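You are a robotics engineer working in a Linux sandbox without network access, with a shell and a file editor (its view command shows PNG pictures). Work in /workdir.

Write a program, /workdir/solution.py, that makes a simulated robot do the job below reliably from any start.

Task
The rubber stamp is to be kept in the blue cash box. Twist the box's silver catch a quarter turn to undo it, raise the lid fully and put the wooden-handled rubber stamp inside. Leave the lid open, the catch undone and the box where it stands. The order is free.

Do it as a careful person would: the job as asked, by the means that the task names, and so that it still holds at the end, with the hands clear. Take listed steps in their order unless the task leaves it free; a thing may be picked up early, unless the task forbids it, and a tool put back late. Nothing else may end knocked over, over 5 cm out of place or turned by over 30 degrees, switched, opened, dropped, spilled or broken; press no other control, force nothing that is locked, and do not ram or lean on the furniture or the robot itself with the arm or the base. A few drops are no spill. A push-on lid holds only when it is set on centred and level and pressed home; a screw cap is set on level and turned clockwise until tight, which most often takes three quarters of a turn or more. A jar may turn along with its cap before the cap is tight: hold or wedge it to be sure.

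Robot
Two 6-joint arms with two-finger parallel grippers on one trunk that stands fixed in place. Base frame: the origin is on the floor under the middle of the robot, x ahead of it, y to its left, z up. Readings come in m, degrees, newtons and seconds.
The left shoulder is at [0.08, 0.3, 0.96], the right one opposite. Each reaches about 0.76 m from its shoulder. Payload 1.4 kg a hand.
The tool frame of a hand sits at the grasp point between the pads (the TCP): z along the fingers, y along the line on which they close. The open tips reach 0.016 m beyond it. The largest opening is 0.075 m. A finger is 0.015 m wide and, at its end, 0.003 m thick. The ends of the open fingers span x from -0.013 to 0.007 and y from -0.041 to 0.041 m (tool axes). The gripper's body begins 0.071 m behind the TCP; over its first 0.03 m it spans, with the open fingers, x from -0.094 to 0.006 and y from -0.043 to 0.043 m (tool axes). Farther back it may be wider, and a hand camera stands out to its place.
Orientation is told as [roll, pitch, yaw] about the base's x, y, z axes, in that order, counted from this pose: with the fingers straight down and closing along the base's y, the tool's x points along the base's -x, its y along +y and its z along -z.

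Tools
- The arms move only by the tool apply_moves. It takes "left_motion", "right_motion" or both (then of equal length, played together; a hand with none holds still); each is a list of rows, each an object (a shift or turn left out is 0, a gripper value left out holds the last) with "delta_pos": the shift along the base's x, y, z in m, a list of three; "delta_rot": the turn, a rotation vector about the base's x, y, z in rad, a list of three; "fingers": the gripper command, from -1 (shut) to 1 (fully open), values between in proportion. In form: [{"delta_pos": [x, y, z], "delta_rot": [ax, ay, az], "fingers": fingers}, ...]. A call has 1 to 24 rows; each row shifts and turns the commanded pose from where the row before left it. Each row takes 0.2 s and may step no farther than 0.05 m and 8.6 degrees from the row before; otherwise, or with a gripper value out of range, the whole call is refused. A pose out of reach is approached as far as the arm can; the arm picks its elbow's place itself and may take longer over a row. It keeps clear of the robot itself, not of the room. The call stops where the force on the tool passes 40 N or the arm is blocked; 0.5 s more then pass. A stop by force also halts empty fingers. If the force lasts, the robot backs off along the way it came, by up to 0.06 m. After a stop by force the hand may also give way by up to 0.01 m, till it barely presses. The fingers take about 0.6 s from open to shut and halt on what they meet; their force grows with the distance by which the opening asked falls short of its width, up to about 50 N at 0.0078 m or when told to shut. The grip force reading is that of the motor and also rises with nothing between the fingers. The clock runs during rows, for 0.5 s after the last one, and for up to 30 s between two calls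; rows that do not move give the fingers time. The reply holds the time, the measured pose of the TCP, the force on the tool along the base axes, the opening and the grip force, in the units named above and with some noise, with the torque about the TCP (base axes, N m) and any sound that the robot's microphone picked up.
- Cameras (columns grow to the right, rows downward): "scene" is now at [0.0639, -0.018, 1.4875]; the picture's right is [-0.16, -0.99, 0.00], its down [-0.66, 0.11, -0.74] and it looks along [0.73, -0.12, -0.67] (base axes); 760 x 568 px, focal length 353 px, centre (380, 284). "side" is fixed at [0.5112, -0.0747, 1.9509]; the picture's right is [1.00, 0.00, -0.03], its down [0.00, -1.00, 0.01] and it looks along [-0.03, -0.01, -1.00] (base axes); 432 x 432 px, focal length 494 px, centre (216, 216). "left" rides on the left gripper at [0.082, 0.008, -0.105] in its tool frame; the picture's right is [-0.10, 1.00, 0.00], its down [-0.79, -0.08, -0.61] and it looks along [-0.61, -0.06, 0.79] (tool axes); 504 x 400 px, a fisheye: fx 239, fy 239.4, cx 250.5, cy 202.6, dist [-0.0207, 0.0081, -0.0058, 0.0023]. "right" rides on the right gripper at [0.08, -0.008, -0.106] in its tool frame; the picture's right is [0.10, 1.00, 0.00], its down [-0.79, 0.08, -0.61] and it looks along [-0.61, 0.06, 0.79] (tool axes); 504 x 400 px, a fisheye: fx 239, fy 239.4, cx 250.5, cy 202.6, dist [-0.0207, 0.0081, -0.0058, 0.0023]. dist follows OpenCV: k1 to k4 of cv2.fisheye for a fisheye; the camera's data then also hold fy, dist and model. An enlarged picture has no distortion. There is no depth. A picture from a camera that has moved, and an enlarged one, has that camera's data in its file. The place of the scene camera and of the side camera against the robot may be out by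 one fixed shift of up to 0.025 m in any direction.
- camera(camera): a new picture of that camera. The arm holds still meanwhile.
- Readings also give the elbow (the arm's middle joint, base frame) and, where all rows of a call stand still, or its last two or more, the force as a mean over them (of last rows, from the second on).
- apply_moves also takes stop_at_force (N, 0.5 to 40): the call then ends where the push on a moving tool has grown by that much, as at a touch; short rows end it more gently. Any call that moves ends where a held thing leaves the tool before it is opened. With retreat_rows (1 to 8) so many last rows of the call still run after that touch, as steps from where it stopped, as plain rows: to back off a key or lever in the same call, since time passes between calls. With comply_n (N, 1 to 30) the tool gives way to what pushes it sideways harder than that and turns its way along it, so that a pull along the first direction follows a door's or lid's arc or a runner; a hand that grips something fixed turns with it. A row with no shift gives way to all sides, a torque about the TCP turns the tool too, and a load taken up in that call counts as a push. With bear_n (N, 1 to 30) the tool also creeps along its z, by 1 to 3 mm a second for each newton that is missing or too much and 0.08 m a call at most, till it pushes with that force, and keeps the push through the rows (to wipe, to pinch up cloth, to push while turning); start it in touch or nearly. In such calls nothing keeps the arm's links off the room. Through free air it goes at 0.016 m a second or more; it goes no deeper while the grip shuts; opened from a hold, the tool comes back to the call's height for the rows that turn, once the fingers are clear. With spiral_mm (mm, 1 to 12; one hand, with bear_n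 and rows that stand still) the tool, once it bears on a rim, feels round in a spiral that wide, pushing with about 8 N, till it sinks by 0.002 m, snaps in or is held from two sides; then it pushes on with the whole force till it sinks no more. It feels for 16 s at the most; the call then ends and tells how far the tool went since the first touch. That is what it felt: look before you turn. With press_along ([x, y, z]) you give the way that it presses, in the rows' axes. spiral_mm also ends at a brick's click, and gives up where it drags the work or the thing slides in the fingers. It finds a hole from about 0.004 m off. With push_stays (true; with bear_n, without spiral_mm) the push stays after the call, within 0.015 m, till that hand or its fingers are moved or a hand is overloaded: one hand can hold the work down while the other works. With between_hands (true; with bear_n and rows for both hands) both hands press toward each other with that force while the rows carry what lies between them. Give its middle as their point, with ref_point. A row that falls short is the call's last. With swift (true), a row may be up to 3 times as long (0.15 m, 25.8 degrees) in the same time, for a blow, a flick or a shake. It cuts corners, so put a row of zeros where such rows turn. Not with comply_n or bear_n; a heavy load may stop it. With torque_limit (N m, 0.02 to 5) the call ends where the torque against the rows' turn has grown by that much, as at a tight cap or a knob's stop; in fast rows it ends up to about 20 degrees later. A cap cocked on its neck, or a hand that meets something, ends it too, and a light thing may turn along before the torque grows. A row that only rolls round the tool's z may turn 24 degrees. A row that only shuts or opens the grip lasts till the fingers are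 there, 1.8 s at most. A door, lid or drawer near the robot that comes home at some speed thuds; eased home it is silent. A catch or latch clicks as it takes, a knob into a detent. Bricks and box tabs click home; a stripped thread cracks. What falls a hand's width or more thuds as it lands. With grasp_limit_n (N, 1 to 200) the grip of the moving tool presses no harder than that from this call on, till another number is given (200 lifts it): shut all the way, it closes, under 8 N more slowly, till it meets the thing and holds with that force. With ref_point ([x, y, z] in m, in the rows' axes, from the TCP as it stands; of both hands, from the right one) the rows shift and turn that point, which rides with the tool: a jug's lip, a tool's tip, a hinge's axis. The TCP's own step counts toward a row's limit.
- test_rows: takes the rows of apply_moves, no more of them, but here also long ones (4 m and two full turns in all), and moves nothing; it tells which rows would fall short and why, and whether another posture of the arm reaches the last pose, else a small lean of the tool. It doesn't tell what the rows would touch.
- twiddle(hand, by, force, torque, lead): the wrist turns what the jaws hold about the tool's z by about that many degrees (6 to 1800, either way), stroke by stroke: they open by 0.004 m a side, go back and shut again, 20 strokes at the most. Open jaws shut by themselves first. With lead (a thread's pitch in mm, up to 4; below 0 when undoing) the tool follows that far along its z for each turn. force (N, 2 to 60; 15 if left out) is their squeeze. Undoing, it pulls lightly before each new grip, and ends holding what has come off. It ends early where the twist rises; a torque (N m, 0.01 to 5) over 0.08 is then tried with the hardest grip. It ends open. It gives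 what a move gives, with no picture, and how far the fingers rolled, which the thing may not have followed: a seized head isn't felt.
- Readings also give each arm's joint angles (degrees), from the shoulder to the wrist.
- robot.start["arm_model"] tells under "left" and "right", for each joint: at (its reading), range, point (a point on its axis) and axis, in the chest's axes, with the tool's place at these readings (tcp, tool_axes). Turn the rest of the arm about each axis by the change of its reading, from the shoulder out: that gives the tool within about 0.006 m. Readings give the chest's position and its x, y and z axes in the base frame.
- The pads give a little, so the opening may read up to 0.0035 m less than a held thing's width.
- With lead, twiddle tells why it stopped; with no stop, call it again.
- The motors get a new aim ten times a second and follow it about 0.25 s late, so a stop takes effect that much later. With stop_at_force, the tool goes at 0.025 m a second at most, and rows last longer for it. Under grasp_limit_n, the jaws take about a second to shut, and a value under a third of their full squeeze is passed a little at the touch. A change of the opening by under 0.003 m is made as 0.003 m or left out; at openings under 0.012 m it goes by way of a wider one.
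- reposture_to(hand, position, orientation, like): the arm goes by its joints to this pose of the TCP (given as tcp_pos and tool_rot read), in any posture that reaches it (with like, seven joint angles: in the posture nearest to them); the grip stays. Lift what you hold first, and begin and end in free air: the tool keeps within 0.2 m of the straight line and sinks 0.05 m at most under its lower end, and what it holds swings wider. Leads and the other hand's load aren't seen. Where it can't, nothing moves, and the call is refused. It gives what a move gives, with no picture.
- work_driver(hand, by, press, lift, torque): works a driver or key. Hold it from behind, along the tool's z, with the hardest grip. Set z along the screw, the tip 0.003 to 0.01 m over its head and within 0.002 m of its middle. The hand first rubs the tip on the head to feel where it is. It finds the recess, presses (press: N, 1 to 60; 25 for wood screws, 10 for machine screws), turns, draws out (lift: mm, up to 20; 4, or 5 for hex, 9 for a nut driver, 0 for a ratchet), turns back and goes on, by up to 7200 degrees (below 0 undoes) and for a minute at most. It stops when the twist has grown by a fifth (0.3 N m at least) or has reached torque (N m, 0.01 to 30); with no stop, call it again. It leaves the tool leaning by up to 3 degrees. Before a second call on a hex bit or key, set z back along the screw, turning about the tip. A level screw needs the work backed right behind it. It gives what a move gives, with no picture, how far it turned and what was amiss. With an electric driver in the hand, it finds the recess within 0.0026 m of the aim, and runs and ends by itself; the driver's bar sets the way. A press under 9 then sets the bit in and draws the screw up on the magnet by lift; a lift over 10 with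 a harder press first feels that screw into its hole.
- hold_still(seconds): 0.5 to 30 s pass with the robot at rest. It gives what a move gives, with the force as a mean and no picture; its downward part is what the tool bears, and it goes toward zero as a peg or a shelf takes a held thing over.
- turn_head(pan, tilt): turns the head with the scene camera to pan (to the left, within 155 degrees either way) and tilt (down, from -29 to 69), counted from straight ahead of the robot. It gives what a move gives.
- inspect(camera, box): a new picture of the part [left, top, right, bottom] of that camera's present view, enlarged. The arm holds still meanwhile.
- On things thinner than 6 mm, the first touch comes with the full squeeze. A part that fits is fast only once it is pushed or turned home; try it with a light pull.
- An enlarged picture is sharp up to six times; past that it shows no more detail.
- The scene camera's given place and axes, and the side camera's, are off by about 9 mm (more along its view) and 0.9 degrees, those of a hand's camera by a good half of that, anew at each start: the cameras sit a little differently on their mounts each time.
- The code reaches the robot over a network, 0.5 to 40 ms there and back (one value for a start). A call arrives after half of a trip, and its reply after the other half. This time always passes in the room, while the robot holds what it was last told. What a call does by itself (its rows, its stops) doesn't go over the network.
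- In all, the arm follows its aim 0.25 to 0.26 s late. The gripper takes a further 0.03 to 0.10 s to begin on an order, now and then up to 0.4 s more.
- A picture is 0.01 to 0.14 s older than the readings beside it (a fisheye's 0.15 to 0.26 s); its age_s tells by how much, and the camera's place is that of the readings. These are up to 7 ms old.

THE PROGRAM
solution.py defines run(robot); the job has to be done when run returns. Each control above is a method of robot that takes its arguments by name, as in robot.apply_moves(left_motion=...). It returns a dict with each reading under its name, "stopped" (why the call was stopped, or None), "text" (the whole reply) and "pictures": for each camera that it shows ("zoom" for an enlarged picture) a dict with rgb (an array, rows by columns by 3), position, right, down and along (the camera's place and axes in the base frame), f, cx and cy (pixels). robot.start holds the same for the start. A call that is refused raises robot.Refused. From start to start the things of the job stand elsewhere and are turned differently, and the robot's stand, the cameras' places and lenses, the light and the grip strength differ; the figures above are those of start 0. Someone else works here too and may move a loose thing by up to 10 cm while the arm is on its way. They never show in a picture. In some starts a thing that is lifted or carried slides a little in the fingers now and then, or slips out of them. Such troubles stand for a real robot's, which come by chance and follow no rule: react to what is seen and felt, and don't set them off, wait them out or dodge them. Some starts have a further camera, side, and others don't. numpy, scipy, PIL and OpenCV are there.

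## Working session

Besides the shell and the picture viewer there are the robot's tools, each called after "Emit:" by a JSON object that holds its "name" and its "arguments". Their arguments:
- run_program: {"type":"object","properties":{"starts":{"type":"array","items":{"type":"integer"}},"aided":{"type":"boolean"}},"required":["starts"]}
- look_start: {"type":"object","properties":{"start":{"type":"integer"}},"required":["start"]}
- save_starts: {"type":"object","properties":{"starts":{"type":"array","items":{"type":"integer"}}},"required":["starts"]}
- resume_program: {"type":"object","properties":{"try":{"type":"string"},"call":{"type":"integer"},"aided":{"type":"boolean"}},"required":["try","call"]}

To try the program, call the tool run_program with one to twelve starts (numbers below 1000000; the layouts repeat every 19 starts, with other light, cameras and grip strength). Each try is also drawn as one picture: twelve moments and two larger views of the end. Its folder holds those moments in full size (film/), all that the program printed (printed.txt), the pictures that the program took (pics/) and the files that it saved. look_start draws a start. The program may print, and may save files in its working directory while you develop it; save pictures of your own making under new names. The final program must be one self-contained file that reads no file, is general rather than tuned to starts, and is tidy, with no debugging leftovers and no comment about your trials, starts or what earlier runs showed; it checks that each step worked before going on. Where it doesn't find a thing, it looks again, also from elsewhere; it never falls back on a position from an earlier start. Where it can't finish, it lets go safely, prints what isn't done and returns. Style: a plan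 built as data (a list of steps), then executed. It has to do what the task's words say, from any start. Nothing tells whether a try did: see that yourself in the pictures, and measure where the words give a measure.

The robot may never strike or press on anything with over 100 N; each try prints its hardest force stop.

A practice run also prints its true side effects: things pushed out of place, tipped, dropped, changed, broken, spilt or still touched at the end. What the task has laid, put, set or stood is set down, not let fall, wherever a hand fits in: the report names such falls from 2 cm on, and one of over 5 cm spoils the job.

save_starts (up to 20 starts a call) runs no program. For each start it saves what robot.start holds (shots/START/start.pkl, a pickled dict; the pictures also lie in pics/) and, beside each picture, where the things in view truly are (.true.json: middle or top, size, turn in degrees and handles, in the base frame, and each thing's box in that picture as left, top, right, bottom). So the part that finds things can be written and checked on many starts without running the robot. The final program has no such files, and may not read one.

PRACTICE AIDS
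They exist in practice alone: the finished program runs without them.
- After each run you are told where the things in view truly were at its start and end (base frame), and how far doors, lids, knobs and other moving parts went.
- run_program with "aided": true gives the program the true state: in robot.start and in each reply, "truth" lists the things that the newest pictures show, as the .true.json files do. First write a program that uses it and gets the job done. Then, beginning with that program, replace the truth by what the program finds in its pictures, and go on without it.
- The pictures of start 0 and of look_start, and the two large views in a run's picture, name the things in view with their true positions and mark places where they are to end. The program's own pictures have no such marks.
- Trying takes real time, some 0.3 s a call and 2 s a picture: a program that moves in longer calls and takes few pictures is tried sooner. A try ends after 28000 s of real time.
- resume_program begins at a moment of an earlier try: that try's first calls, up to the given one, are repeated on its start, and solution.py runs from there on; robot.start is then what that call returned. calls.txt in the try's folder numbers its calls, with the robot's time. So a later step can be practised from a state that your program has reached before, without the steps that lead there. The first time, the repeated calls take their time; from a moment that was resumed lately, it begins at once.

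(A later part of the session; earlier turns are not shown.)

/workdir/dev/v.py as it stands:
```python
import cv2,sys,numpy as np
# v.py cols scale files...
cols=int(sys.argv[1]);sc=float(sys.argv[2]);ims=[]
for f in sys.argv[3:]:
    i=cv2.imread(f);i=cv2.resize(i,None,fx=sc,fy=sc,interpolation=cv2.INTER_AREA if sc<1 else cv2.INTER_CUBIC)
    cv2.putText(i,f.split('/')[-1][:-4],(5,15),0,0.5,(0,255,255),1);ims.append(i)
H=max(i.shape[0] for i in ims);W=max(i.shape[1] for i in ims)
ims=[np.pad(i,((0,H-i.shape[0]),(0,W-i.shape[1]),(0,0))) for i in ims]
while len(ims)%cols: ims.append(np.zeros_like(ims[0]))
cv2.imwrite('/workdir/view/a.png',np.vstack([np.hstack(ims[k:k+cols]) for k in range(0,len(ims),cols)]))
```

Emit:
{"name": "run_program", "arguments": {"starts": [777519,319963,925563,448342,861635,923193,813794,661892,38010,581697]}}

```text
start 777519: the program ran to its end; ended at 228 s after 163 calls; force stops 0; side effects: none; picture: runs/039_start777519/film.png
truly, at the start (base frame, m): cash box catch middle [0.736, 0.214, 0.937], turned to 0.0 degrees (shut 0.0, open 90.0); cash box lid middle [0.69, 0.134, 0.976], turned to -0.0 degrees (shut 0.0, open 105.0); rubber stamp middle [0.699, -0.207, 0.939], turned 31.0 degrees; cash box middle [0.691, 0.129, 0.927], turned -117.0 degrees; stock card middle [0.57, 0.44, 0.9], turned -90.0 degrees; top side drawer unit drawer middle [0.712, 0.25, 0.773], slid to 0.0 (shut 0.0, open 0.475); microfibre cloth middle [0.701, -0.479, 0.903], its own corners [[0.531, -0.645, 0.903], [0.855, -0.647, 0.904], [0.863, -0.324, 0.903], [0.54, -0.322, 0.905]], 100% lying open; ink pad middle [0.76, 0.35, 0.908], turned 0.0 degrees; coin middle [0.78, -0.14, 0.901], turned 60.0 degrees; second side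 drawer unit drawer middle [0.712, 0.25, 0.619], slid to 0.0 (shut 0.0, open 0.475); side cupboard door middle [0.515, -0.352, 0.485], turned to 0.0 degrees (shut 0.0, open 108.0); coin middle [0.78, -0.1, 0.901], turned 30.0 degrees
truly, at the end (base frame, m): cash box catch middle [0.735, 0.212, 0.927], turned to 90.0 degrees (shut 0.0, open 90.0); cash box lid middle [0.632, 0.01, 1.038], turned to 105.0 degrees (shut 0.0, open 105.0); rubber stamp middle [0.669, 0.13, 0.943], turned 44.0 degrees; cash box middle [0.688, 0.127, 0.927], turned -115.0 degrees; stock card middle [0.57, 0.44, 0.9], turned -90.0 degrees; microfibre cloth middle [0.701, -0.479, 0.903], its own corners [[0.531, -0.645, 0.903], [0.855, -0.647, 0.904], [0.863, -0.324, 0.903], [0.54, -0.322, 0.905]], 100% lying open
truly, parts that move: cash box catch turns from 0 (shut) to 90 (open) degrees: 0 at the start, 0 to 90 on the way, 90 at the end; cash box lid turns from 0 (shut) to 105 (open) degrees: -0 at the start, -0 to 105 on the way, 105 at the end; top side drawer unit drawer slides from 0 (shut) to 475 (open) mm: 0 at the start, 0 to 0 on the way, 0 at the end; second side drawer unit drawer slides from 0 (shut) to 475 (open) mm: 0 at the start, 0 to 0 on the way, 0 at the end; side cupboard door turns from 0 (shut) to 108 (open) degrees: 0 at the start, 0 to 0 on the way, 0 at the end; stapler arm turns from 0 (shut) to 9 (open) degrees: -0 at the start, -0 to -0 on the way, -0 at the end; spray bottle trigger turns from 0 (shut) to 20 (open) degrees: -0 at the start, -0 to -0 on the way, -0 at the end
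Done: the catch is undone, the lid is up and the stamp is in the box.

start 319963: the program ran to its end; ended at 228 s after 152 calls; force stops 0; side effects: none; picture: runs/039_start319963/film.png
truly, at the start (base frame, m): cash box catch middle [0.563, -0.026, 0.937], turned to 0.0 degrees (shut 0.0, open 90.0); cash box lid middle [0.623, -0.096, 0.976], turned to -0.0 degrees (shut 0.0, open 105.0); rubber stamp middle [0.829, -0.23, 0.939], turned 143.0 degrees; cash box middle [0.628, -0.097, 0.927], turned -46.0 degrees; stock card middle [0.57, 0.24, 0.9], turned -90.0 degrees; coin middle [0.78, -0.3, 0.901], turned 30.0 degrees; coin middle [0.78, -0.34, 0.901], turned 60.0 degrees; coin middle [0.78, -0.26, 0.901], turned 0.0 degrees; ink pad middle [0.76, 0.15, 0.908], turned 0.0 degrees; top side drawer unit drawer middle [0.712, 0.05, 0.773], slid to 0.0 (shut 0.0, open 0.475)
truly, at the end (base frame, m): cash box catch middle [0.566, -0.022, 0.927], turned to 90.0 degrees (shut 0.0, open 90.0); cash box lid middle [0.716, -0.193, 1.038], turned to 105.0 degrees (shut 0.0, open 105.0); rubber stamp middle [0.616, -0.094, 0.943], turned 123.0 degrees; cash box middle [0.628, -0.097, 0.927], turned -46.0 degrees; stock card middle [0.57, 0.24, 0.9], turned -90.0 degrees
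truly, parts that move: cash box catch turns from 0 (shut) to 90 (open) degrees: 0 at the start, 0 to 90 on the way, 90 at the end; cash box lid turns from 0 (shut) to 105 (open) degrees: -0 at the start, -0 to 105 on the way, 105 at the end; top side drawer unit drawer slides from 0 (shut) to 475 (open) mm: 0 at the start, 0 to 0 on the way, 0 at the end; stapler arm turns from 0 (shut) to 9 (open) degrees: -0 at the start, -0 to -0 on the way, -0 at the end; second side drawer unit drawer slides from 0 (shut) to 475 (open) mm: 0 at the start, 0 to 0 on the way, 0 at the end
Done: the catch is undone, the lid is up and the stamp is in the box.

start 925563: the program ran to its end; ended at 227 s after 161 calls; force stops 0; side effects: none; picture: runs/039_start925563/film.png
truly, at the start (base frame, m): cash box catch middle [0.724, 0.228, 0.937], turned to 0.0 degrees (shut 0.0, open 90.0); cash box lid middle [0.698, 0.14, 0.976], turned to -0.0 degrees (shut 0.0, open 105.0); rubber stamp middle [0.708, -0.176, 0.939], turned 126.0 degrees; cash box middle [0.7, 0.135, 0.927], turned -103.0 degrees; stock card middle [0.57, 0.44, 0.9], turned -90.0 degrees; top side drawer unit drawer middle [0.712, 0.25, 0.773], slid to 0.0 (shut 0.0, open 0.475); microfibre cloth middle [0.701, -0.479, 0.903], its own corners [[0.531, -0.645, 0.903], [0.855, -0.647, 0.904], [0.863, -0.324, 0.903], [0.54, -0.322, 0.905]], 100% lying open; ink pad middle [0.76, 0.35, 0.908], turned 0.0 degrees; coin middle [0.78, -0.14, 0.901], turned 60.0 degrees; second side drawer unit drawer middle [0.712, 0.25, 0.619], slid to 0.0 (shut 0.0, open 0.475); side cupboard door middle [0.515, -0.352, 0.485], turned to 0.0 degrees (shut 0.0, open 108.0); coin middle [0.78, -0.1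, 0.901], turned 30.0 degrees
truly, at the end (base frame, m): cash box catch middle [0.719, 0.226, 0.927], turned to 90.0 degrees (shut 0.0, open 90.0); cash box lid middle [0.671, 0.005, 1.038], turned to 105.0 degrees (shut 0.0, open 105.0); rubber stamp middle [0.667, 0.137, 0.943], turned 137.0 degrees; cash box middle [0.696, 0.132, 0.927], turned -100.0 degrees; stock card middle [0.57, 0.44, 0.9], turned -90.0 degrees; microfibre cloth middle [0.701, -0.479, 0.903], its own corners [[0.531, -0.645, 0.903], [0.855, -0.647, 0.904], [0.863, -0.324, 0.903], [0.54, -0.322, 0.905]], 100% lying open
truly, parts that move: cash box catch turns from 0 (shut) to 90 (open) degrees: 0 at the start, 0 to 90 on the way, 90 at the end; cash box lid turns from 0 (shut) to 105 (open) degrees: -0 at the start, -0 to 105 on the way, 105 at the end; top side drawer unit drawer slides from 0 (shut) to 475 (open) mm: 0 at the start, 0 to 0 on the way, 0 at the end; second side drawer unit drawer slides from 0 (shut) to 475 (open) mm: 0 at the start, 0 to 0 on the way, 0 at the end; side cupboard door turns from 0 (shut) to 108 (open) degrees: 0 at the start, 0 to 0 on the way, 0 at the end; stapler arm turns from 0 (shut) to 9 (open) degrees: -0 at the start, -0 to -0 on the way, -0 at the end; spray bottle trigger turns from 0 (shut) to 20 (open) degrees: -0 at the start, -0 to -0 on the way, -0 at the end
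Done: the catch is undone, the lid is up and the stamp is in the box.

start 448342: the program ran to its end; ended at 457 s after 254 calls; force stops 0; side effects: none; picture: runs/039_start448342/film.png
truly, at the start (base frame, m): cash box catch middle [0.684, -0.145, 0.937], turned to 0.0 degrees (shut 0.0, open 90.0); cash box lid middle [0.592, -0.133, 0.976], turned to -0.0 degrees (shut 0.0, open 105.0); rubber stamp middle [0.634, -0.344, 0.939], turned 121.0 degrees; cash box middle [0.588, -0.135, 0.927], turned 175.0 degrees; stock card middle [0.57, 0.29, 0.9], turned -90.0 degrees; ink pad middle [0.76, 0.2, 0.908], turned 0.0 degrees; top side drawer unit drawer middle [0.712, 0.1, 0.773], slid to 0.0 (shut 0.0, open 0.475)
truly, at the end (base frame, m): cash box catch middle [0.675, -0.155, 0.928], turned to 86.1 degrees (shut 0.0, open 90.0); cash box lid middle [0.451, -0.121, 1.038], turned to 105.0 degrees (shut 0.0, open 105.0); rubber stamp middle [0.574, -0.162, 0.943], turned -176.0 degrees; cash box middle [0.58, -0.137, 0.927], turned 174.0 degrees; stock card middle [0.57, 0.29, 0.9], turned -90.0 degrees
truly, parts that move: cash box catch turns from 0 (shut) to 90 (open) degrees: 0 at the start, 0 to 86.5 on the way, 86.1 at the end; cash box lid turns from 0 (shut) to 105 (open) degrees: -0 at the start, -0 to 105 on the way, 105 at the end; top side drawer unit drawer slides from 0 (shut) to 475 (open) mm: 0 at the start, 0 to 0 on the way, 0 at the end; spray bottle trigger turns from 0 (shut) to 20 (open) degrees: -0 at the start, -0 to -0 on the way, -0 at the end; stapler arm turns from 0 (shut) to 9 (open) degrees: -0 at the start, -0 to -0 on the way, -0 at the end; second side drawer unit drawer slides from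 0 (shut) to 475 (open) mm: 0 at the start, 0 to 0 on the way, 0 at the end
Done: the catch is undone, the lid is up and the stamp is in the box.

start 861635: the program ran to its end; ended at 445 s after 265 calls; force stops 0; side effects: none; picture: runs/039_start861635/film.png
truly, at the start (base frame, m): cash box catch middle [0.769, 0.175, 0.937], turned to 0.0 degrees (shut 0.0, open 90.0); cash box lid middle [0.706, 0.107, 0.976], turned to -0.0 degrees (shut 0.0, open 105.0); rubber stamp middle [0.591, -0.117, 0.939], turned -76.0 degrees; cash box middle [0.706, 0.102, 0.927], turned -129.0 degrees; stock card middle [0.57, 0.44, 0.9], turned -90.0 degrees; top side drawer unit drawer middle [0.712, 0.25, 0.773], slid to 0.0 (shut 0.0, open 0.475); microfibre cloth middle [0.701, -0.479, 0.903], its own corners [[0.531, -0.645, 0.903], [0.855, -0.647, 0.904], [0.863, -0.324, 0.903], [0.54, -0.322, 0.905]], 100% lying open; ink pad middle [0.76, 0.35, 0.908], turned 0.0 degrees; coin middle [0.78, -0.14, 0.901], turned 60.0 degrees; side cupboard door middle [0.515, -0.352, 0.485], turned to 0.0 degrees (shut 0.0, open 108.0); second side drawer unit drawer middle [0.712, 0.25, 0.619], slid to 0.0 (shut 0.0, open 0.475); coin middle [0.78, -0.1, 0.901], turned 30.0 degrees
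truly, at the end (base frame, m): cash box catch middle [0.772, 0.174, 0.927], turned to 90.0 degrees (shut 0.0, open 90.0); cash box lid middle [0.622, 0.004, 1.038], turned to 105.0 degrees (shut 0.0, open 105.0); rubber stamp middle [0.661, 0.125, 0.943], turned -63.0 degrees; cash box middle [0.706, 0.103, 0.927], turned -129.0 degrees; stock card middle [0.57, 0.44, 0.9], turned -90.0 degrees; microfibre cloth middle [0.701, -0.479, 0.903], its own corners [[0.531, -0.645, 0.903], [0.855, -0.647, 0.904], [0.863, -0.324, 0.903], [0.54, -0.322, 0.905]], 100% lying open
truly, parts that move: cash box catch turns from 0 (shut) to 90 (open) degrees: 0 at the start, 0 to 90 on the way, 90 at the end; cash box lid turns from 0 (shut) to 105 (open) degrees: -0 at the start, -0 to 105 on the way, 105 at the end; top side drawer unit drawer slides from 0 (shut) to 475 (open) mm: 0 at the start, 0 to 0 on the way, 0 at the end; side cupboard door turns from 0 (shut) to 108 (open) degrees: 0 at the start, 0 to 0 on the way, 0 at the end; second side drawer unit drawer slides from 0 (shut) to 475 (open) mm: 0 at the start, 0 to 0 on the way, 0 at the end; stapler arm turns from 0 (shut) to 9 (open) degrees: -0 at the start, -0 to -0 on the way, -0 at the end
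Trouble: stopped in row 7 (left hand): the held thing left the tool; the commanded pose is now the measured one
Done: the catch is undone, the lid is up and the stamp is in the box.

start 923193: the program ran to its end; ended at 421 s after 240 calls; force stops 0; side effects: none; picture: runs/039_start923193/film.png
truly, at the start (base frame, m): cash box catch middle [0.687, 0.049, 0.937], turned to 0.0 degrees (shut 0.0, open 90.0); cash box lid middle [0.595, 0.063, 0.976], turned to -0.0 degrees (shut 0.0, open 105.0); rubber stamp middle [0.803, -0.102, 0.939], turned -62.0 degrees; cash box middle [0.591, 0.061, 0.927], turned 174.0 degrees; stock card middle [0.57, 0.34, 0.9], turned -90.0 degrees; top side drawer unit drawer middle [0.712, 0.15, 0.773], slid to 0.0 (shut 0.0, open 0.475); ink pad middle [0.76, 0.25, 0.908], turned 0.0 degrees; coin middle [0.78, -0.24, 0.901], turned 60.0 degrees; coin middle [0.78, -0.2, 0.901], turned 30.0 degrees; coin middle [0.78, -0.16, 0.901], turned 0.0 degrees; microfibre cloth middle [0.701, -0.579, 0.903], its own corners [[0.531, -0.745, 0.903], [0.855, -0.747, 0.904], [0.863, -0.424, 0.903], [0.54, -0.422, 0.905]], 100% lying open; second side drawer unit drawer middle [0.712, 0.15, 0.619], slid to 0.0 (shut 0.0, open 0.475); side cupboard door middle [0.515, -0.452, 0.485], turned to 0.0 degrees (shut 0.0, open 108.0)
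truly, at the end (base frame, m): cash box catch middle [0.7, 0.039, 0.927], turned to 90.0 degrees (shut 0.0, open 90.0); cash box lid middle [0.476, 0.074, 1.038], turned to 105.0 degrees (shut 0.0, open 105.0); rubber stamp middle [0.598, 0.02, 0.943], turned -37.0 degrees; cash box middle [0.605, 0.057, 0.927], turned 174.0 degrees; stock card middle [0.57, 0.34, 0.9], turned -90.0 degrees
truly, parts that move: cash box catch turns from 0 (shut) to 90 (open) degrees: 0 at the start, 0 to 90 on the way, 90 at the end; cash box lid turns from 0 (shut) to 105 (open) degrees: -0 at the start, -0 to 105 on the way, 105 at the end; top side drawer unit drawer slides from 0 (shut) to 475 (open) mm: 0 at the start, 0 to 0 on the way, 0 at the end; second side drawer unit drawer slides from 0 (shut) to 475 (open) mm: 0 at the start, 0 to 0 on the way, 0 at the end; side cupboard door turns from 0 (shut) to 108 (open) degrees: 0 at the start, 0 to 0 on the way, 0 at the end; stapler arm turns from 0 (shut) to 9 (open) degrees: -0 at the start, -0 to -0 on the way, -0 at the end; spray bottle trigger turns from 0 (shut) to 20 (open) degrees: -0 at the start, -0 to -0 on the way, -0 at the end
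Trouble: the box is not where it was seen
Trouble: the box is not where it was seen
Trouble: the box is not where it was seen
Done: the catch is undone, the lid is up and the stamp is in the box.

start 813794: the program ran to its end; ended at 219 s after 156 calls; force stops 0; side effects: none; picture: runs/039_start813794/film.png
truly, at the start (base frame, m): cash box catch middle [0.45, -0.017, 0.937], turned to 0.0 degrees (shut 0.0, open 90.0); cash box lid middle [0.541, -0.034, 0.976], turned to -0.0 degrees (shut 0.0, open 105.0); rubber stamp middle [0.734, -0.177, 0.939], turned -96.0 degrees; cash box middle [0.545, -0.032, 0.927], turned -8.0 degrees; stock card middle [0.57, 0.34, 0.9], turned -90.0 degrees; top side drawer unit drawer middle [0.712, 0.15, 0.773], slid to 0.0 (shut 0.0, open 0.475); ink pad middle [0.76, 0.25, 0.908], turned 0.0 degrees; coin middle [0.78, -0.24, 0.901], turned 60.0 degrees; coin middle [0.78, -0.2, 0.901], turned 30.0 degrees; coin middle [0.78, -0.16, 0.901], turned 0.0 degrees; microfibre cloth middle [0.701, -0.579, 0.903], its own corners [[0.531, -0.745, 0.903], [0.855, -0.747, 0.904], [0.863, -0.424, 0.903], [0.54, -0.422, 0.905]], 100% lying open; second side drawer unit drawer middle [0.712, 0.15, 0.619], slid to 0.0 (shut 0.0, open 0.475); side cupboard door middle [0.515, -0.452, 0.485], turned to 0.0 degrees (shut 0.0, open 108.0)
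truly, at the end (base frame, m): cash box catch middle [0.451, -0.012, 0.927], turned to 90.0 degrees (shut 0.0, open 90.0); cash box lid middle [0.674, -0.052, 1.038], turned to 105.0 degrees (shut 0.0, open 105.0); rubber stamp middle [0.541, -0.031, 0.943], turned -95.0 degrees; cash box middle [0.546, -0.032, 0.927], turned -7.0 degrees; stock card middle [0.57, 0.34, 0.9], turned -90.0 degrees; microfibre cloth middle [0.701, -0.579, 0.903], its own corners [[0.531, -0.745, 0.903], [0.855, -0.747, 0.904], [0.863, -0.424, 0.903], [0.54, -0.422, 0.905]], 100% lying open
truly, parts that move: cash box catch turns from 0 (shut) to 90 (open) degrees: 0 at the start, 0 to 90 on the way, 90 at the end; cash box lid turns from 0 (shut) to 105 (open) degrees: -0 at the start, -0 to 105 on the way, 105 at the end; top side drawer unit drawer slides from 0 (shut) to 475 (open) mm: 0 at the start, 0 to 0 on the way, 0 at the end; second side drawer unit drawer slides from 0 (shut) to 475 (open) mm: 0 at the start, 0 to 0 on the way, 0 at the end; side cupboard door turns from 0 (shut) to 108 (open) degrees: 0 at the start, 0 to 0 on the way, 0 at the end
Done: the catch is undone, the lid is up and the stamp is in the box.

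start 661892: the program ran to its end; ended at 352 s after 215 calls; force stops 0; side effects: none; picture: runs/039_start661892/film.png
truly, at the start (base frame, m): cash box catch middle [0.568, 0.047, 0.937], turned to 0.0 degrees (shut 0.0, open 90.0); cash box lid middle [0.565, -0.045, 0.976], turned to -0.0 degrees (shut 0.0, open 105.0); rubber stamp middle [0.782, -0.091, 0.939], turned -41.0 degrees; cash box middle [0.568, -0.049, 0.927], turned -89.0 degrees; stock card middle [0.57, 0.34, 0.9], turned -90.0 degrees; top side drawer unit drawer middle [0.712, 0.15, 0.773], slid to 0.0 (shut 0.0, open 0.475); ink pad middle [0.76, 0.25, 0.908], turned 0.0 degrees; coin middle [0.78, -0.24, 0.901], turned 60.0 degrees; coin middle [0.78, -0.2, 0.901], turned 30.0 degrees; coin middle [0.78, -0.16, 0.901], turned 0.0 degrees; microfibre cloth middle [0.701, -0.579, 0.903], its own corners [[0.531, -0.745, 0.903], [0.855, -0.747, 0.904], [0.863, -0.424, 0.903], [0.54, -0.422, 0.905]], 100% lying open; second side drawer unit drawer middle [0.712, 0.15, 0.619], slid to 0.0 (shut 0.0, open 0.475); side cupboard door middle [0.515, -0.452, 0.485], turned to 0.0 degrees (shut 0.0, open 108.0)
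truly, at the end (base frame, m): cash box catch middle [0.566, 0.044, 0.927], turned to 90.0 degrees (shut 0.0, open 90.0); cash box lid middle [0.584, -0.182, 1.038], turned to 105.0 degrees (shut 0.0, open 105.0); rubber stamp middle [0.557, -0.054, 0.943], turned -58.0 degrees; cash box middle [0.571, -0.053, 0.927], turned -83.0 degrees; stock card middle [0.57, 0.34, 0.9], turned -90.0 degrees; microfibre cloth middle [0.701, -0.579, 0.903], its own corners [[0.531, -0.745, 0.903], [0.855, -0.747, 0.904], [0.863, -0.424, 0.903], [0.54, -0.422, 0.905]], 100% lying open
truly, parts that move: cash box catch turns from 0 (shut) to 90 (open) degrees: 0 at the start, 0 to 90 on the way, 90 at the end; cash box lid turns from 0 (shut) to 105 (open) degrees: -0 at the start, -0 to 105 on the way, 105 at the end; top side drawer unit drawer slides from 0 (shut) to 475 (open) mm: 0 at the start, 0 to 0 on the way, 0 at the end; second side drawer unit drawer slides from 0 (shut) to 475 (open) mm: 0 at the start, 0 to 0 on the way, 0 at the end; side cupboard door turns from 0 (shut) to 108 (open) degrees: 0 at the start, 0 to 0 on the way, 0 at the end; stapler arm turns from 0 (shut) to 9 (open) degrees: -0 at the start, -0 to -0 on the way, -0 at the end
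Done: the catch is undone, the lid is up and the stamp is in the box.

start 38010: the program ran to its end; ended at 233 s after 159 calls; force stops 0; side effects: none; picture: runs/039_start38010/film.png
truly, at the start (base frame, m): cash box catch middle [0.704, 0.13, 0.937], turned to 0.0 degrees (shut 0.0, open 90.0); cash box lid middle [0.672, 0.044, 0.976], turned to -0.0 degrees (shut 0.0, open 105.0); rubber stamp middle [0.704, -0.159, 0.939], turned 83.0 degrees; cash box middle [0.673, 0.039, 0.927], turned -107.0 degrees; stock card middle [0.62, 0.39, 0.9], turned -90.0 degrees; top side drawer unit drawer middle [0.762, 0.2, 0.773], slid to 0.0 (shut 0.0, open 0.475); ink pad middle [0.81, 0.3, 0.908], turned 0.0 degrees; microfibre cloth middle [0.751, -0.529, 0.903], its own corners [[0.581, -0.695, 0.903], [0.905, -0.697, 0.904], [0.913, -0.374, 0.903], [0.59, -0.372, 0.905]], 100% lying open; side cupboard door middle [0.565, -0.402, 0.485], turned to 0.0 degrees (shut 0.0, open 108.0); coin middle [0.83, -0.19, 0.901], turned 60.0 degrees
truly, at the end (base frame, m): cash box catch middle [0.699, 0.125, 0.927], turned to 90.0 degrees (shut 0.0, open 90.0); cash box lid middle [0.633, -0.092, 1.038], turned to 105.0 degrees (shut 0.0, open 105.0); rubber stamp middle [0.607, 0.042, 0.943], turned 41.0 degrees; cash box middle [0.668, 0.034, 0.927], turned -104.0 degrees; stock card middle [0.62, 0.39, 0.9], turned -90.0 degrees
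truly, parts that move: cash box catch turns from 0 (shut) to 90 (open) degrees: 0 at the start, 0 to 90 on the way, 90 at the end; cash box lid turns from 0 (shut) to 105 (open) degrees: -0 at the start, -0 to 105 on the way, 105 at the end; top side drawer unit drawer slides from 0 (shut) to 475 (open) mm: 0 at the start, 0 to 0 on the way, 0 at the end; side cupboard door turns from 0 (shut) to 108 (open) degrees: 0 at the start, 0 to 0 on the way, 0 at the end; stapler arm turns from 0 (shut) to 9 (open) degrees: -0 at the start, -0 to -0 on the way, -0 at the end; second side drawer unit drawer slides from 0 (shut) to 475 (open) mm: 0 at the start, 0 to 0 on the way, 0 at the end
Done: the catch is undone, the lid is up and the stamp is in the box.

start 581697: the program ran to its end; ended at 574 s after 303 calls; force stops 0; side effects: none; picture: runs/039_start581697/film.png
truly, at the start (base frame, m): cash box catch middle [0.685, 0.111, 0.937], turned to 0.0 degrees (shut 0.0, open 90.0); cash box lid middle [0.594, 0.095, 0.976], turned to -0.0 degrees (shut 0.0, open 105.0); rubber stamp middle [0.624, -0.15, 0.939], turned 19.0 degrees; cash box middle [0.591, 0.091, 0.927], turned -167.0 degrees; stock card middle [0.52, 0.49, 0.9], turned -90.0 degrees; microfibre cloth middle [0.651, -0.429, 0.903], its own corners [[0.481, -0.595, 0.903], [0.805, -0.597, 0.904], [0.813, -0.274, 0.903], [0.49, -0.272, 0.905]], 100% lying open; top side drawer unit drawer middle [0.662, 0.3, 0.773], slid to 0.0 (shut 0.0, open 0.475); ink pad middle [0.71, 0.4, 0.908], turned 0.0 degrees; side cupboard door middle [0.465, -0.302, 0.485], turned to 0.0 degrees (shut 0.0, open 108.0); second side drawer unit drawer middle [0.662, 0.3, 0.619], slid to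 0.0 (shut 0.0, open 0.475)
truly, at the end (base frame, m): cash box catch middle [0.685, 0.104, 0.927], turned to 90.0 degrees (shut 0.0, open 90.0); cash box lid middle [0.462, 0.063, 1.038], turned to 105.0 degrees (shut 0.0, open 105.0); rubber stamp middle [0.58, 0.116, 0.943], turned 6.0 degrees; cash box middle [0.589, 0.09, 0.927], turned -167.0 degrees; stock card middle [0.52, 0.49, 0.9], turned -90.0 degrees; microfibre cloth middle [0.651, -0.429, 0.903], its own corners [[0.481, -0.595, 0.903], [0.805, -0.597, 0.904], [0.813, -0.274, 0.903], [0.49, -0.272, 0.905]], 100% lying open; ink pad middle [0.71, 0.4, 0.908], turned 0.0 degrees
truly, parts that move: cash box catch turns from 0 (shut) to 90 (open) degrees: 0 at the start, 0 to 90 on the way, 90 at the end; cash box lid turns from 0 (shut) to 105 (open) degrees: -0 at the start, -0 to 105 on the way, 105 at the end; top side drawer unit drawer slides from 0 (shut) to 475 (open) mm: 0 at the start, 0 to 0 on the way, 0 at the end; side cupboard door turns from 0 (shut) to 108 (open) degrees: 0 at the start, 0 to 0 on the way, 0 at the end; second side drawer unit drawer slides from 0 (shut) to 475 (open) mm: 0 at the start, 0 to 0 on the way, 0 at the end; spray bottle trigger turns from 0 (shut) to 20 (open) degrees: -0 at the start, -0 to -0 on the way, -0 at the end; stapler arm turns from 0 (shut) to 9 (open) degrees: -0 at the start, -0 to -0 on the way, -0 at the end
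Trouble: the fingers have missed the stamp
Trouble: stopped in row 9 (right hand): the held thing left the tool; the commanded pose is now the measured one
Done: the catch is undone, the lid is up and the stamp is in the box.
```

```bash
cd /workdir; cat dev/pc.py; for s in 581697; do awk '{printf "%s:%s ", $1, substr($4,1,3)}' runs/039_start$s/calls.txt | tr ' ' '\n' | grep -v -E "app|hol" | tr '\n' ' '; echo; done; ls runs/039_start581697/pics | grep png | tr '\n' ' '
```

```text
import os,sys,subprocess
# pc.py run cols scale call...   -> montage of the pictures taken at these calls
run='/workdir/runs/'+sys.argv[1]
calls=[l.split() for l in open(run+'/calls.txt')]
pics=sorted((f for f in os.listdir(run+'/pics') if f.endswith('png') and not f.startswith('000')),key=lambda f:int(f.split('_')[0]))
pc=dict(zip([int(c[0]) for c in calls if c[-1] in('camera','inspect')],pics))
fs=[run+'/pics/'+pc[max(k for k in pc if k<=int(n))] for n in sys.argv[4:]]
print([f.split('/')[-1] for f in fs]); subprocess.run(['python3','/workdir/dev/v.py',sys.argv[2],sys.argv[3]]+fs)
5:ins 9:ins 11:rep 12:rep 13:tur 14:cam 15:ins 16:ins 19:cam 22:cam 24:ins 25:ins 26:ins 27:ins 31:cam 37:cam 47:ins 48:ins 49:ins 50:ins 54:cam 60:cam 70:cam 75:cam 85:cam 90:cam 93:cam 97:cam 100:cam 114:ins 118:cam 119:ins 122:cam 128:cam 129:ins 148:cam 149:ins 153:cam 156:cam 161:cam 176:ins 180:cam 183:cam 187:cam 190:cam 191:ins 205:ins 206:ins 210:cam 215:cam 222:cam 227:rep 228:ins 229:ins 230:ins 231:ins 235:cam 239:cam 247:cam 252:cam 261:cam 266:cam 270:cam 274:cam 283:cam 287:cam 291:cam 301:cam 303:ins 
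000_left.png 000_right.png 000_scene.png 000_side.png 006_zoom.png 010_zoom.png 016_scene.png 017_zoom.png 018_zoom.png 021_left.png 025_right.png 027_zoom.png 028_zoom.png 029_zoom.png 031_zoom.png 038_right.png 045_right.png 057_zoom.png 058_zoom.png 059_zoom.png 060_zoom.png 066_right.png 073_right.png 084_right.png 090_right.png 101_right.png 107_left.png 110_left.png 115_right.png 118_right.png 134_zoom.png 138_left.png 139_zoom.png 143_left.png 149_left.png 150_zoom.png 170_left.png 171_zoom.png 176_left.png 179_left.png 184_left.png 201_zoom.png 205_left.png 209_left.png 213_right.png 216_right.png 217_zoom.png 232_zoom.png 233_zoom.png 238_right.png 243_right.png 250_right.png 257_zoom.png 258_zoom.png 259_zoom.png 260_zoom.png 264_right.png 268_right.png 277_right.png 282_right.png 292_right.png 297_left.png 301_left.png 305_left.png 315_left.png 319_left.png 323_left.png 334_left.png 336_zoom.png 
```

```bash
cd /workdir; python3 dev/pc.py 039_start581697 4 0.7 31 37 48 54 60 70 215 222 229 235 239 247; sed -n '36,47p;221,228p' runs/039_start581697/calls.txt | tr '\n' ';'
```

```text
['038_right.png', '045_right.png', '058_zoom.png', '066_right.png', '073_right.png', '084_right.png', '243_right.png', '250_right.png', '258_zoom.png', '264_right.png', '268_right.png', '277_right.png']
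36 95.2 s hold_still;37 95.2 s camera;38 97.0 s apply_moves;39 97.7 s apply_moves;40 98.8 s apply_moves;41 99.5 s apply_moves;42 100.3 s apply_moves;43 103.0 s apply_moves;44 104.0 s hold_still;45 105.1 s apply_moves;46 108.9 s apply_moves;47 108.9 s inspect;221 452.9 s hold_still;222 452.9 s camera;223 456.0 s apply_moves;224 457.0 s hold_still;225 458.1 s apply_moves;226 461.4 s apply_moves;227 462.1 s reposture_to;228 462.1 s inspect;
```

View /workdir/view/a.png

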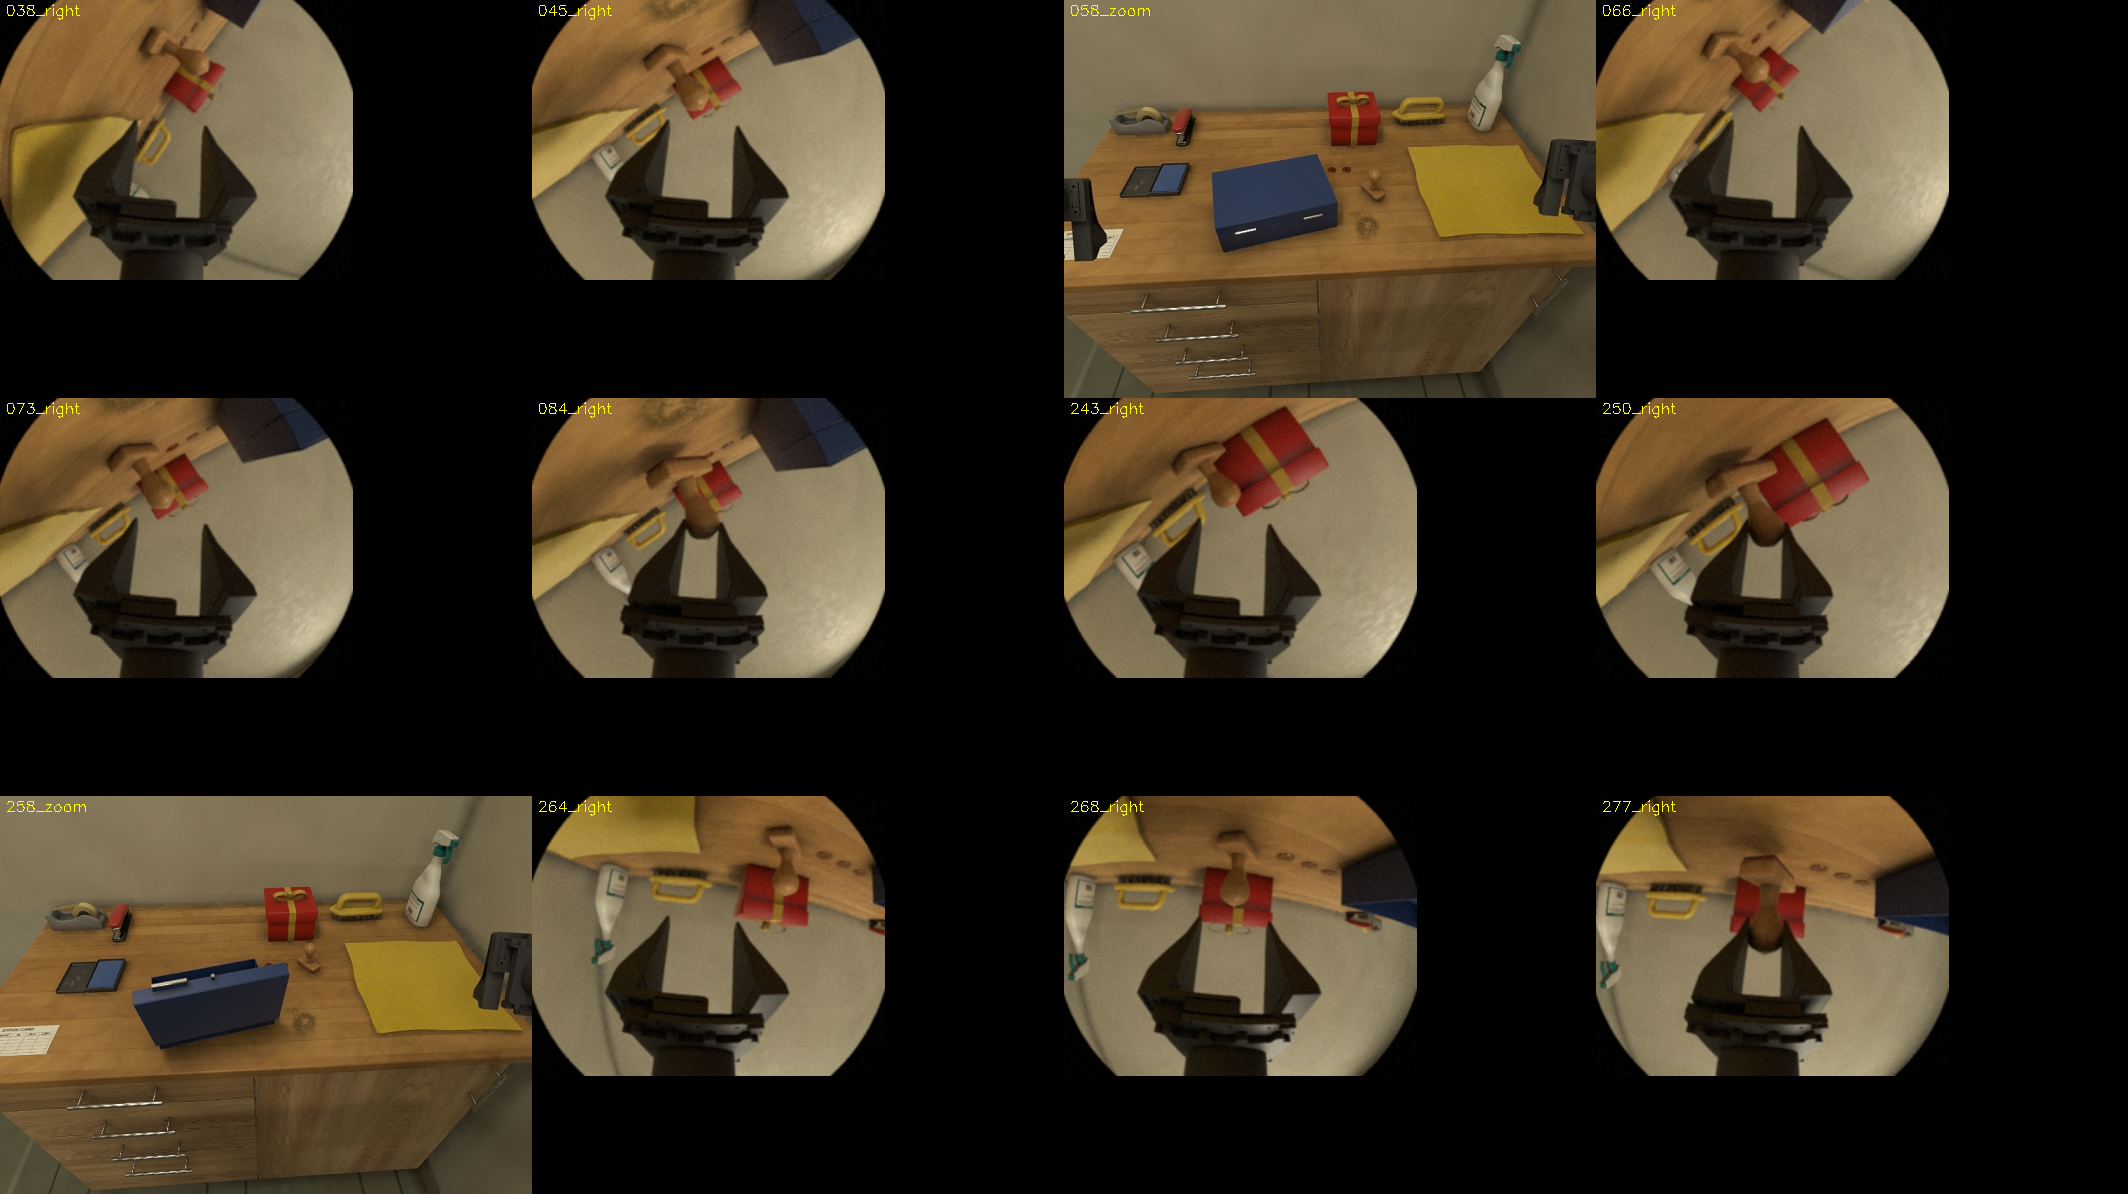

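```bash
cd /workdir; cmp solution.py dev/final_a.py && echo same; ls; ls -d */ | head -50; cat dev/res.sh; cat dev/pc.py
```

```text
same
__pycache__
dev
pics
runs
shots
solution.py
src
start0
view
__pycache__/
dev/
pics/
runs/
shots/
src/
start0/
view/
#!/bin/bash
cat /workdir/runs/$1/log.txt | sed 's/  */ /g; s/\[ /[/g' | cut -c1-${2:-170}
import os,sys,subprocess
# pc.py run cols scale call...   -> montage of the pictures taken at these calls
run='/workdir/runs/'+sys.argv[1]
calls=[l.split() for l in open(run+'/calls.txt')]
pics=sorted((f for f in os.listdir(run+'/pics') if f.endswith('png') and not f.startswith('000')),key=lambda f:int(f.split('_')[0]))
pc=dict(zip([int(c[0]) for c in calls if c[-1] in('camera','inspect')],pics))
fs=[run+'/pics/'+pc[max(k for k in pc if k<=int(n))] for n in sys.argv[4:]]
print([f.split('/')[-1] for f in fs]); subprocess.run(['python3','/workdir/dev/v.py',sys.argv[2],sys.argv[3]]+fs)
```

```bash
cd /workdir; ls runs | tail -5; ls runs/039*; for d in runs/039*/*/; do echo $d; ls $d | head; done 2>/dev/null | head -60
```

```text
039_start777519
039_start813794
039_start861635
039_start923193
039_start925563
runs/039_start319963:
calls.txt
film
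film.png
pics
printed.txt
solution.py

runs/039_start38010:
calls.txt
film
film.png
pics
printed.txt
solution.py

runs/039_start448342:
calls.txt
film
film.png
pics
printed.txt
solution.py

runs/039_start581697:
calls.txt
film
film.png
pics
printed.txt
solution.py

runs/039_start661892:
calls.txt
film
film.png
pics
printed.txt
solution.py

runs/039_start777519:
calls.txt
film
film.png
pics
printed.txt
solution.py

runs/039_start813794:
calls.txt
film
film.png
pics
printed.txt
solution.py

runs/039_start861635:
calls.txt
film
film.png
pics
printed.txt
solution.py

runs/039_start923193:
calls.txt
film
film.png
pics
printed.txt
solution.py

runs/039_start925563:
calls.txt
film
film.png
pics
printed.txt
solution.py
runs/039_start319963/film/
00_0s.png
01_13s.png
02_35s.png
03_55s.png
04_74s.png
05_90s.png
06_107s.png
07_126s.png
08_148s.png
09_177s.png
runs/039_start319963/pics/
000_left.json
000_left.png
000_right.json
000_right.png
000_scene.json
000_scene.png
000_side.json
000_side.png
006_zoom.json
006_zoom.png
runs/039_start38010/film/
00_0s.png
01_13s.png
02_34s.png
03_53s.png
04_72s.png
05_90s.png
06_102s.png
07_121s.png
08_144s.png
09_172s.png
runs/039_start38010/pics/
000_left.json
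000_left.png
000_right.json
000_right.png
000_scene.json
000_scene.png
000_side.json
000_side.png
006_zoom.json
006_zoom.png
runs/039_start448342/film/
00_0s.png
01_13s.png
02_55s.png
03_98s.png
04_117s.png
05_152s.png
06_200s.png
07_235s.png
08_280s.png
09_329s.png
runs/039_start448342/pics/
000_left.json
000_left.png
000_right.json
000_right.png
```

```bash
cd /workdir; wc -l src/*.py; cat runs/039*/log.txt 2>/dev/null | head -5; ls runs | grep 039
```

```text
   166 src/a_kin.py
   152 src/b_shapes.py
   380 src/c_view.py
   236 src/d_arm.py
   369 src/e_plan.py
   800 src/f_job.py
    54 src/g_run.py
  2157 total
039_start319963
039_start38010
039_start448342
039_start581697
039_start661892
039_start777519
039_start813794
039_start861635
039_start923193
039_start925563
```

```bash
cd /workdir/runs; for s in 861635 923193 581697; do echo == $s; cat 039_start$s/printed.txt; done; echo; grep -n -i "left the\|stop\|held" 039_start861635/calls.txt | cut -c1-220 | head -20; tail -3 039_start861635/calls.txt
```

```text
== 861635
Trouble: stopped in row 7 (left hand): the held thing left the tool; the commanded pose is now the measured one
Done: the catch is undone, the lid is up and the stamp is in the box.
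== 923193
Trouble: the box is not where it was seen
Trouble: the box is not where it was seen
Trouble: the box is not where it was seen
Done: the catch is undone, the lid is up and the stamp is in the box.
== 581697
Trouble: the fingers have missed the stamp
Trouble: stopped in row 9 (right hand): the held thing left the tool; the commanded pose is now the measured one
Done: the catch is undone, the lid is up and the stamp is in the box.

263 440.9 s camera
264 444.7 s apply_moves
265 444.7 s inspect
```

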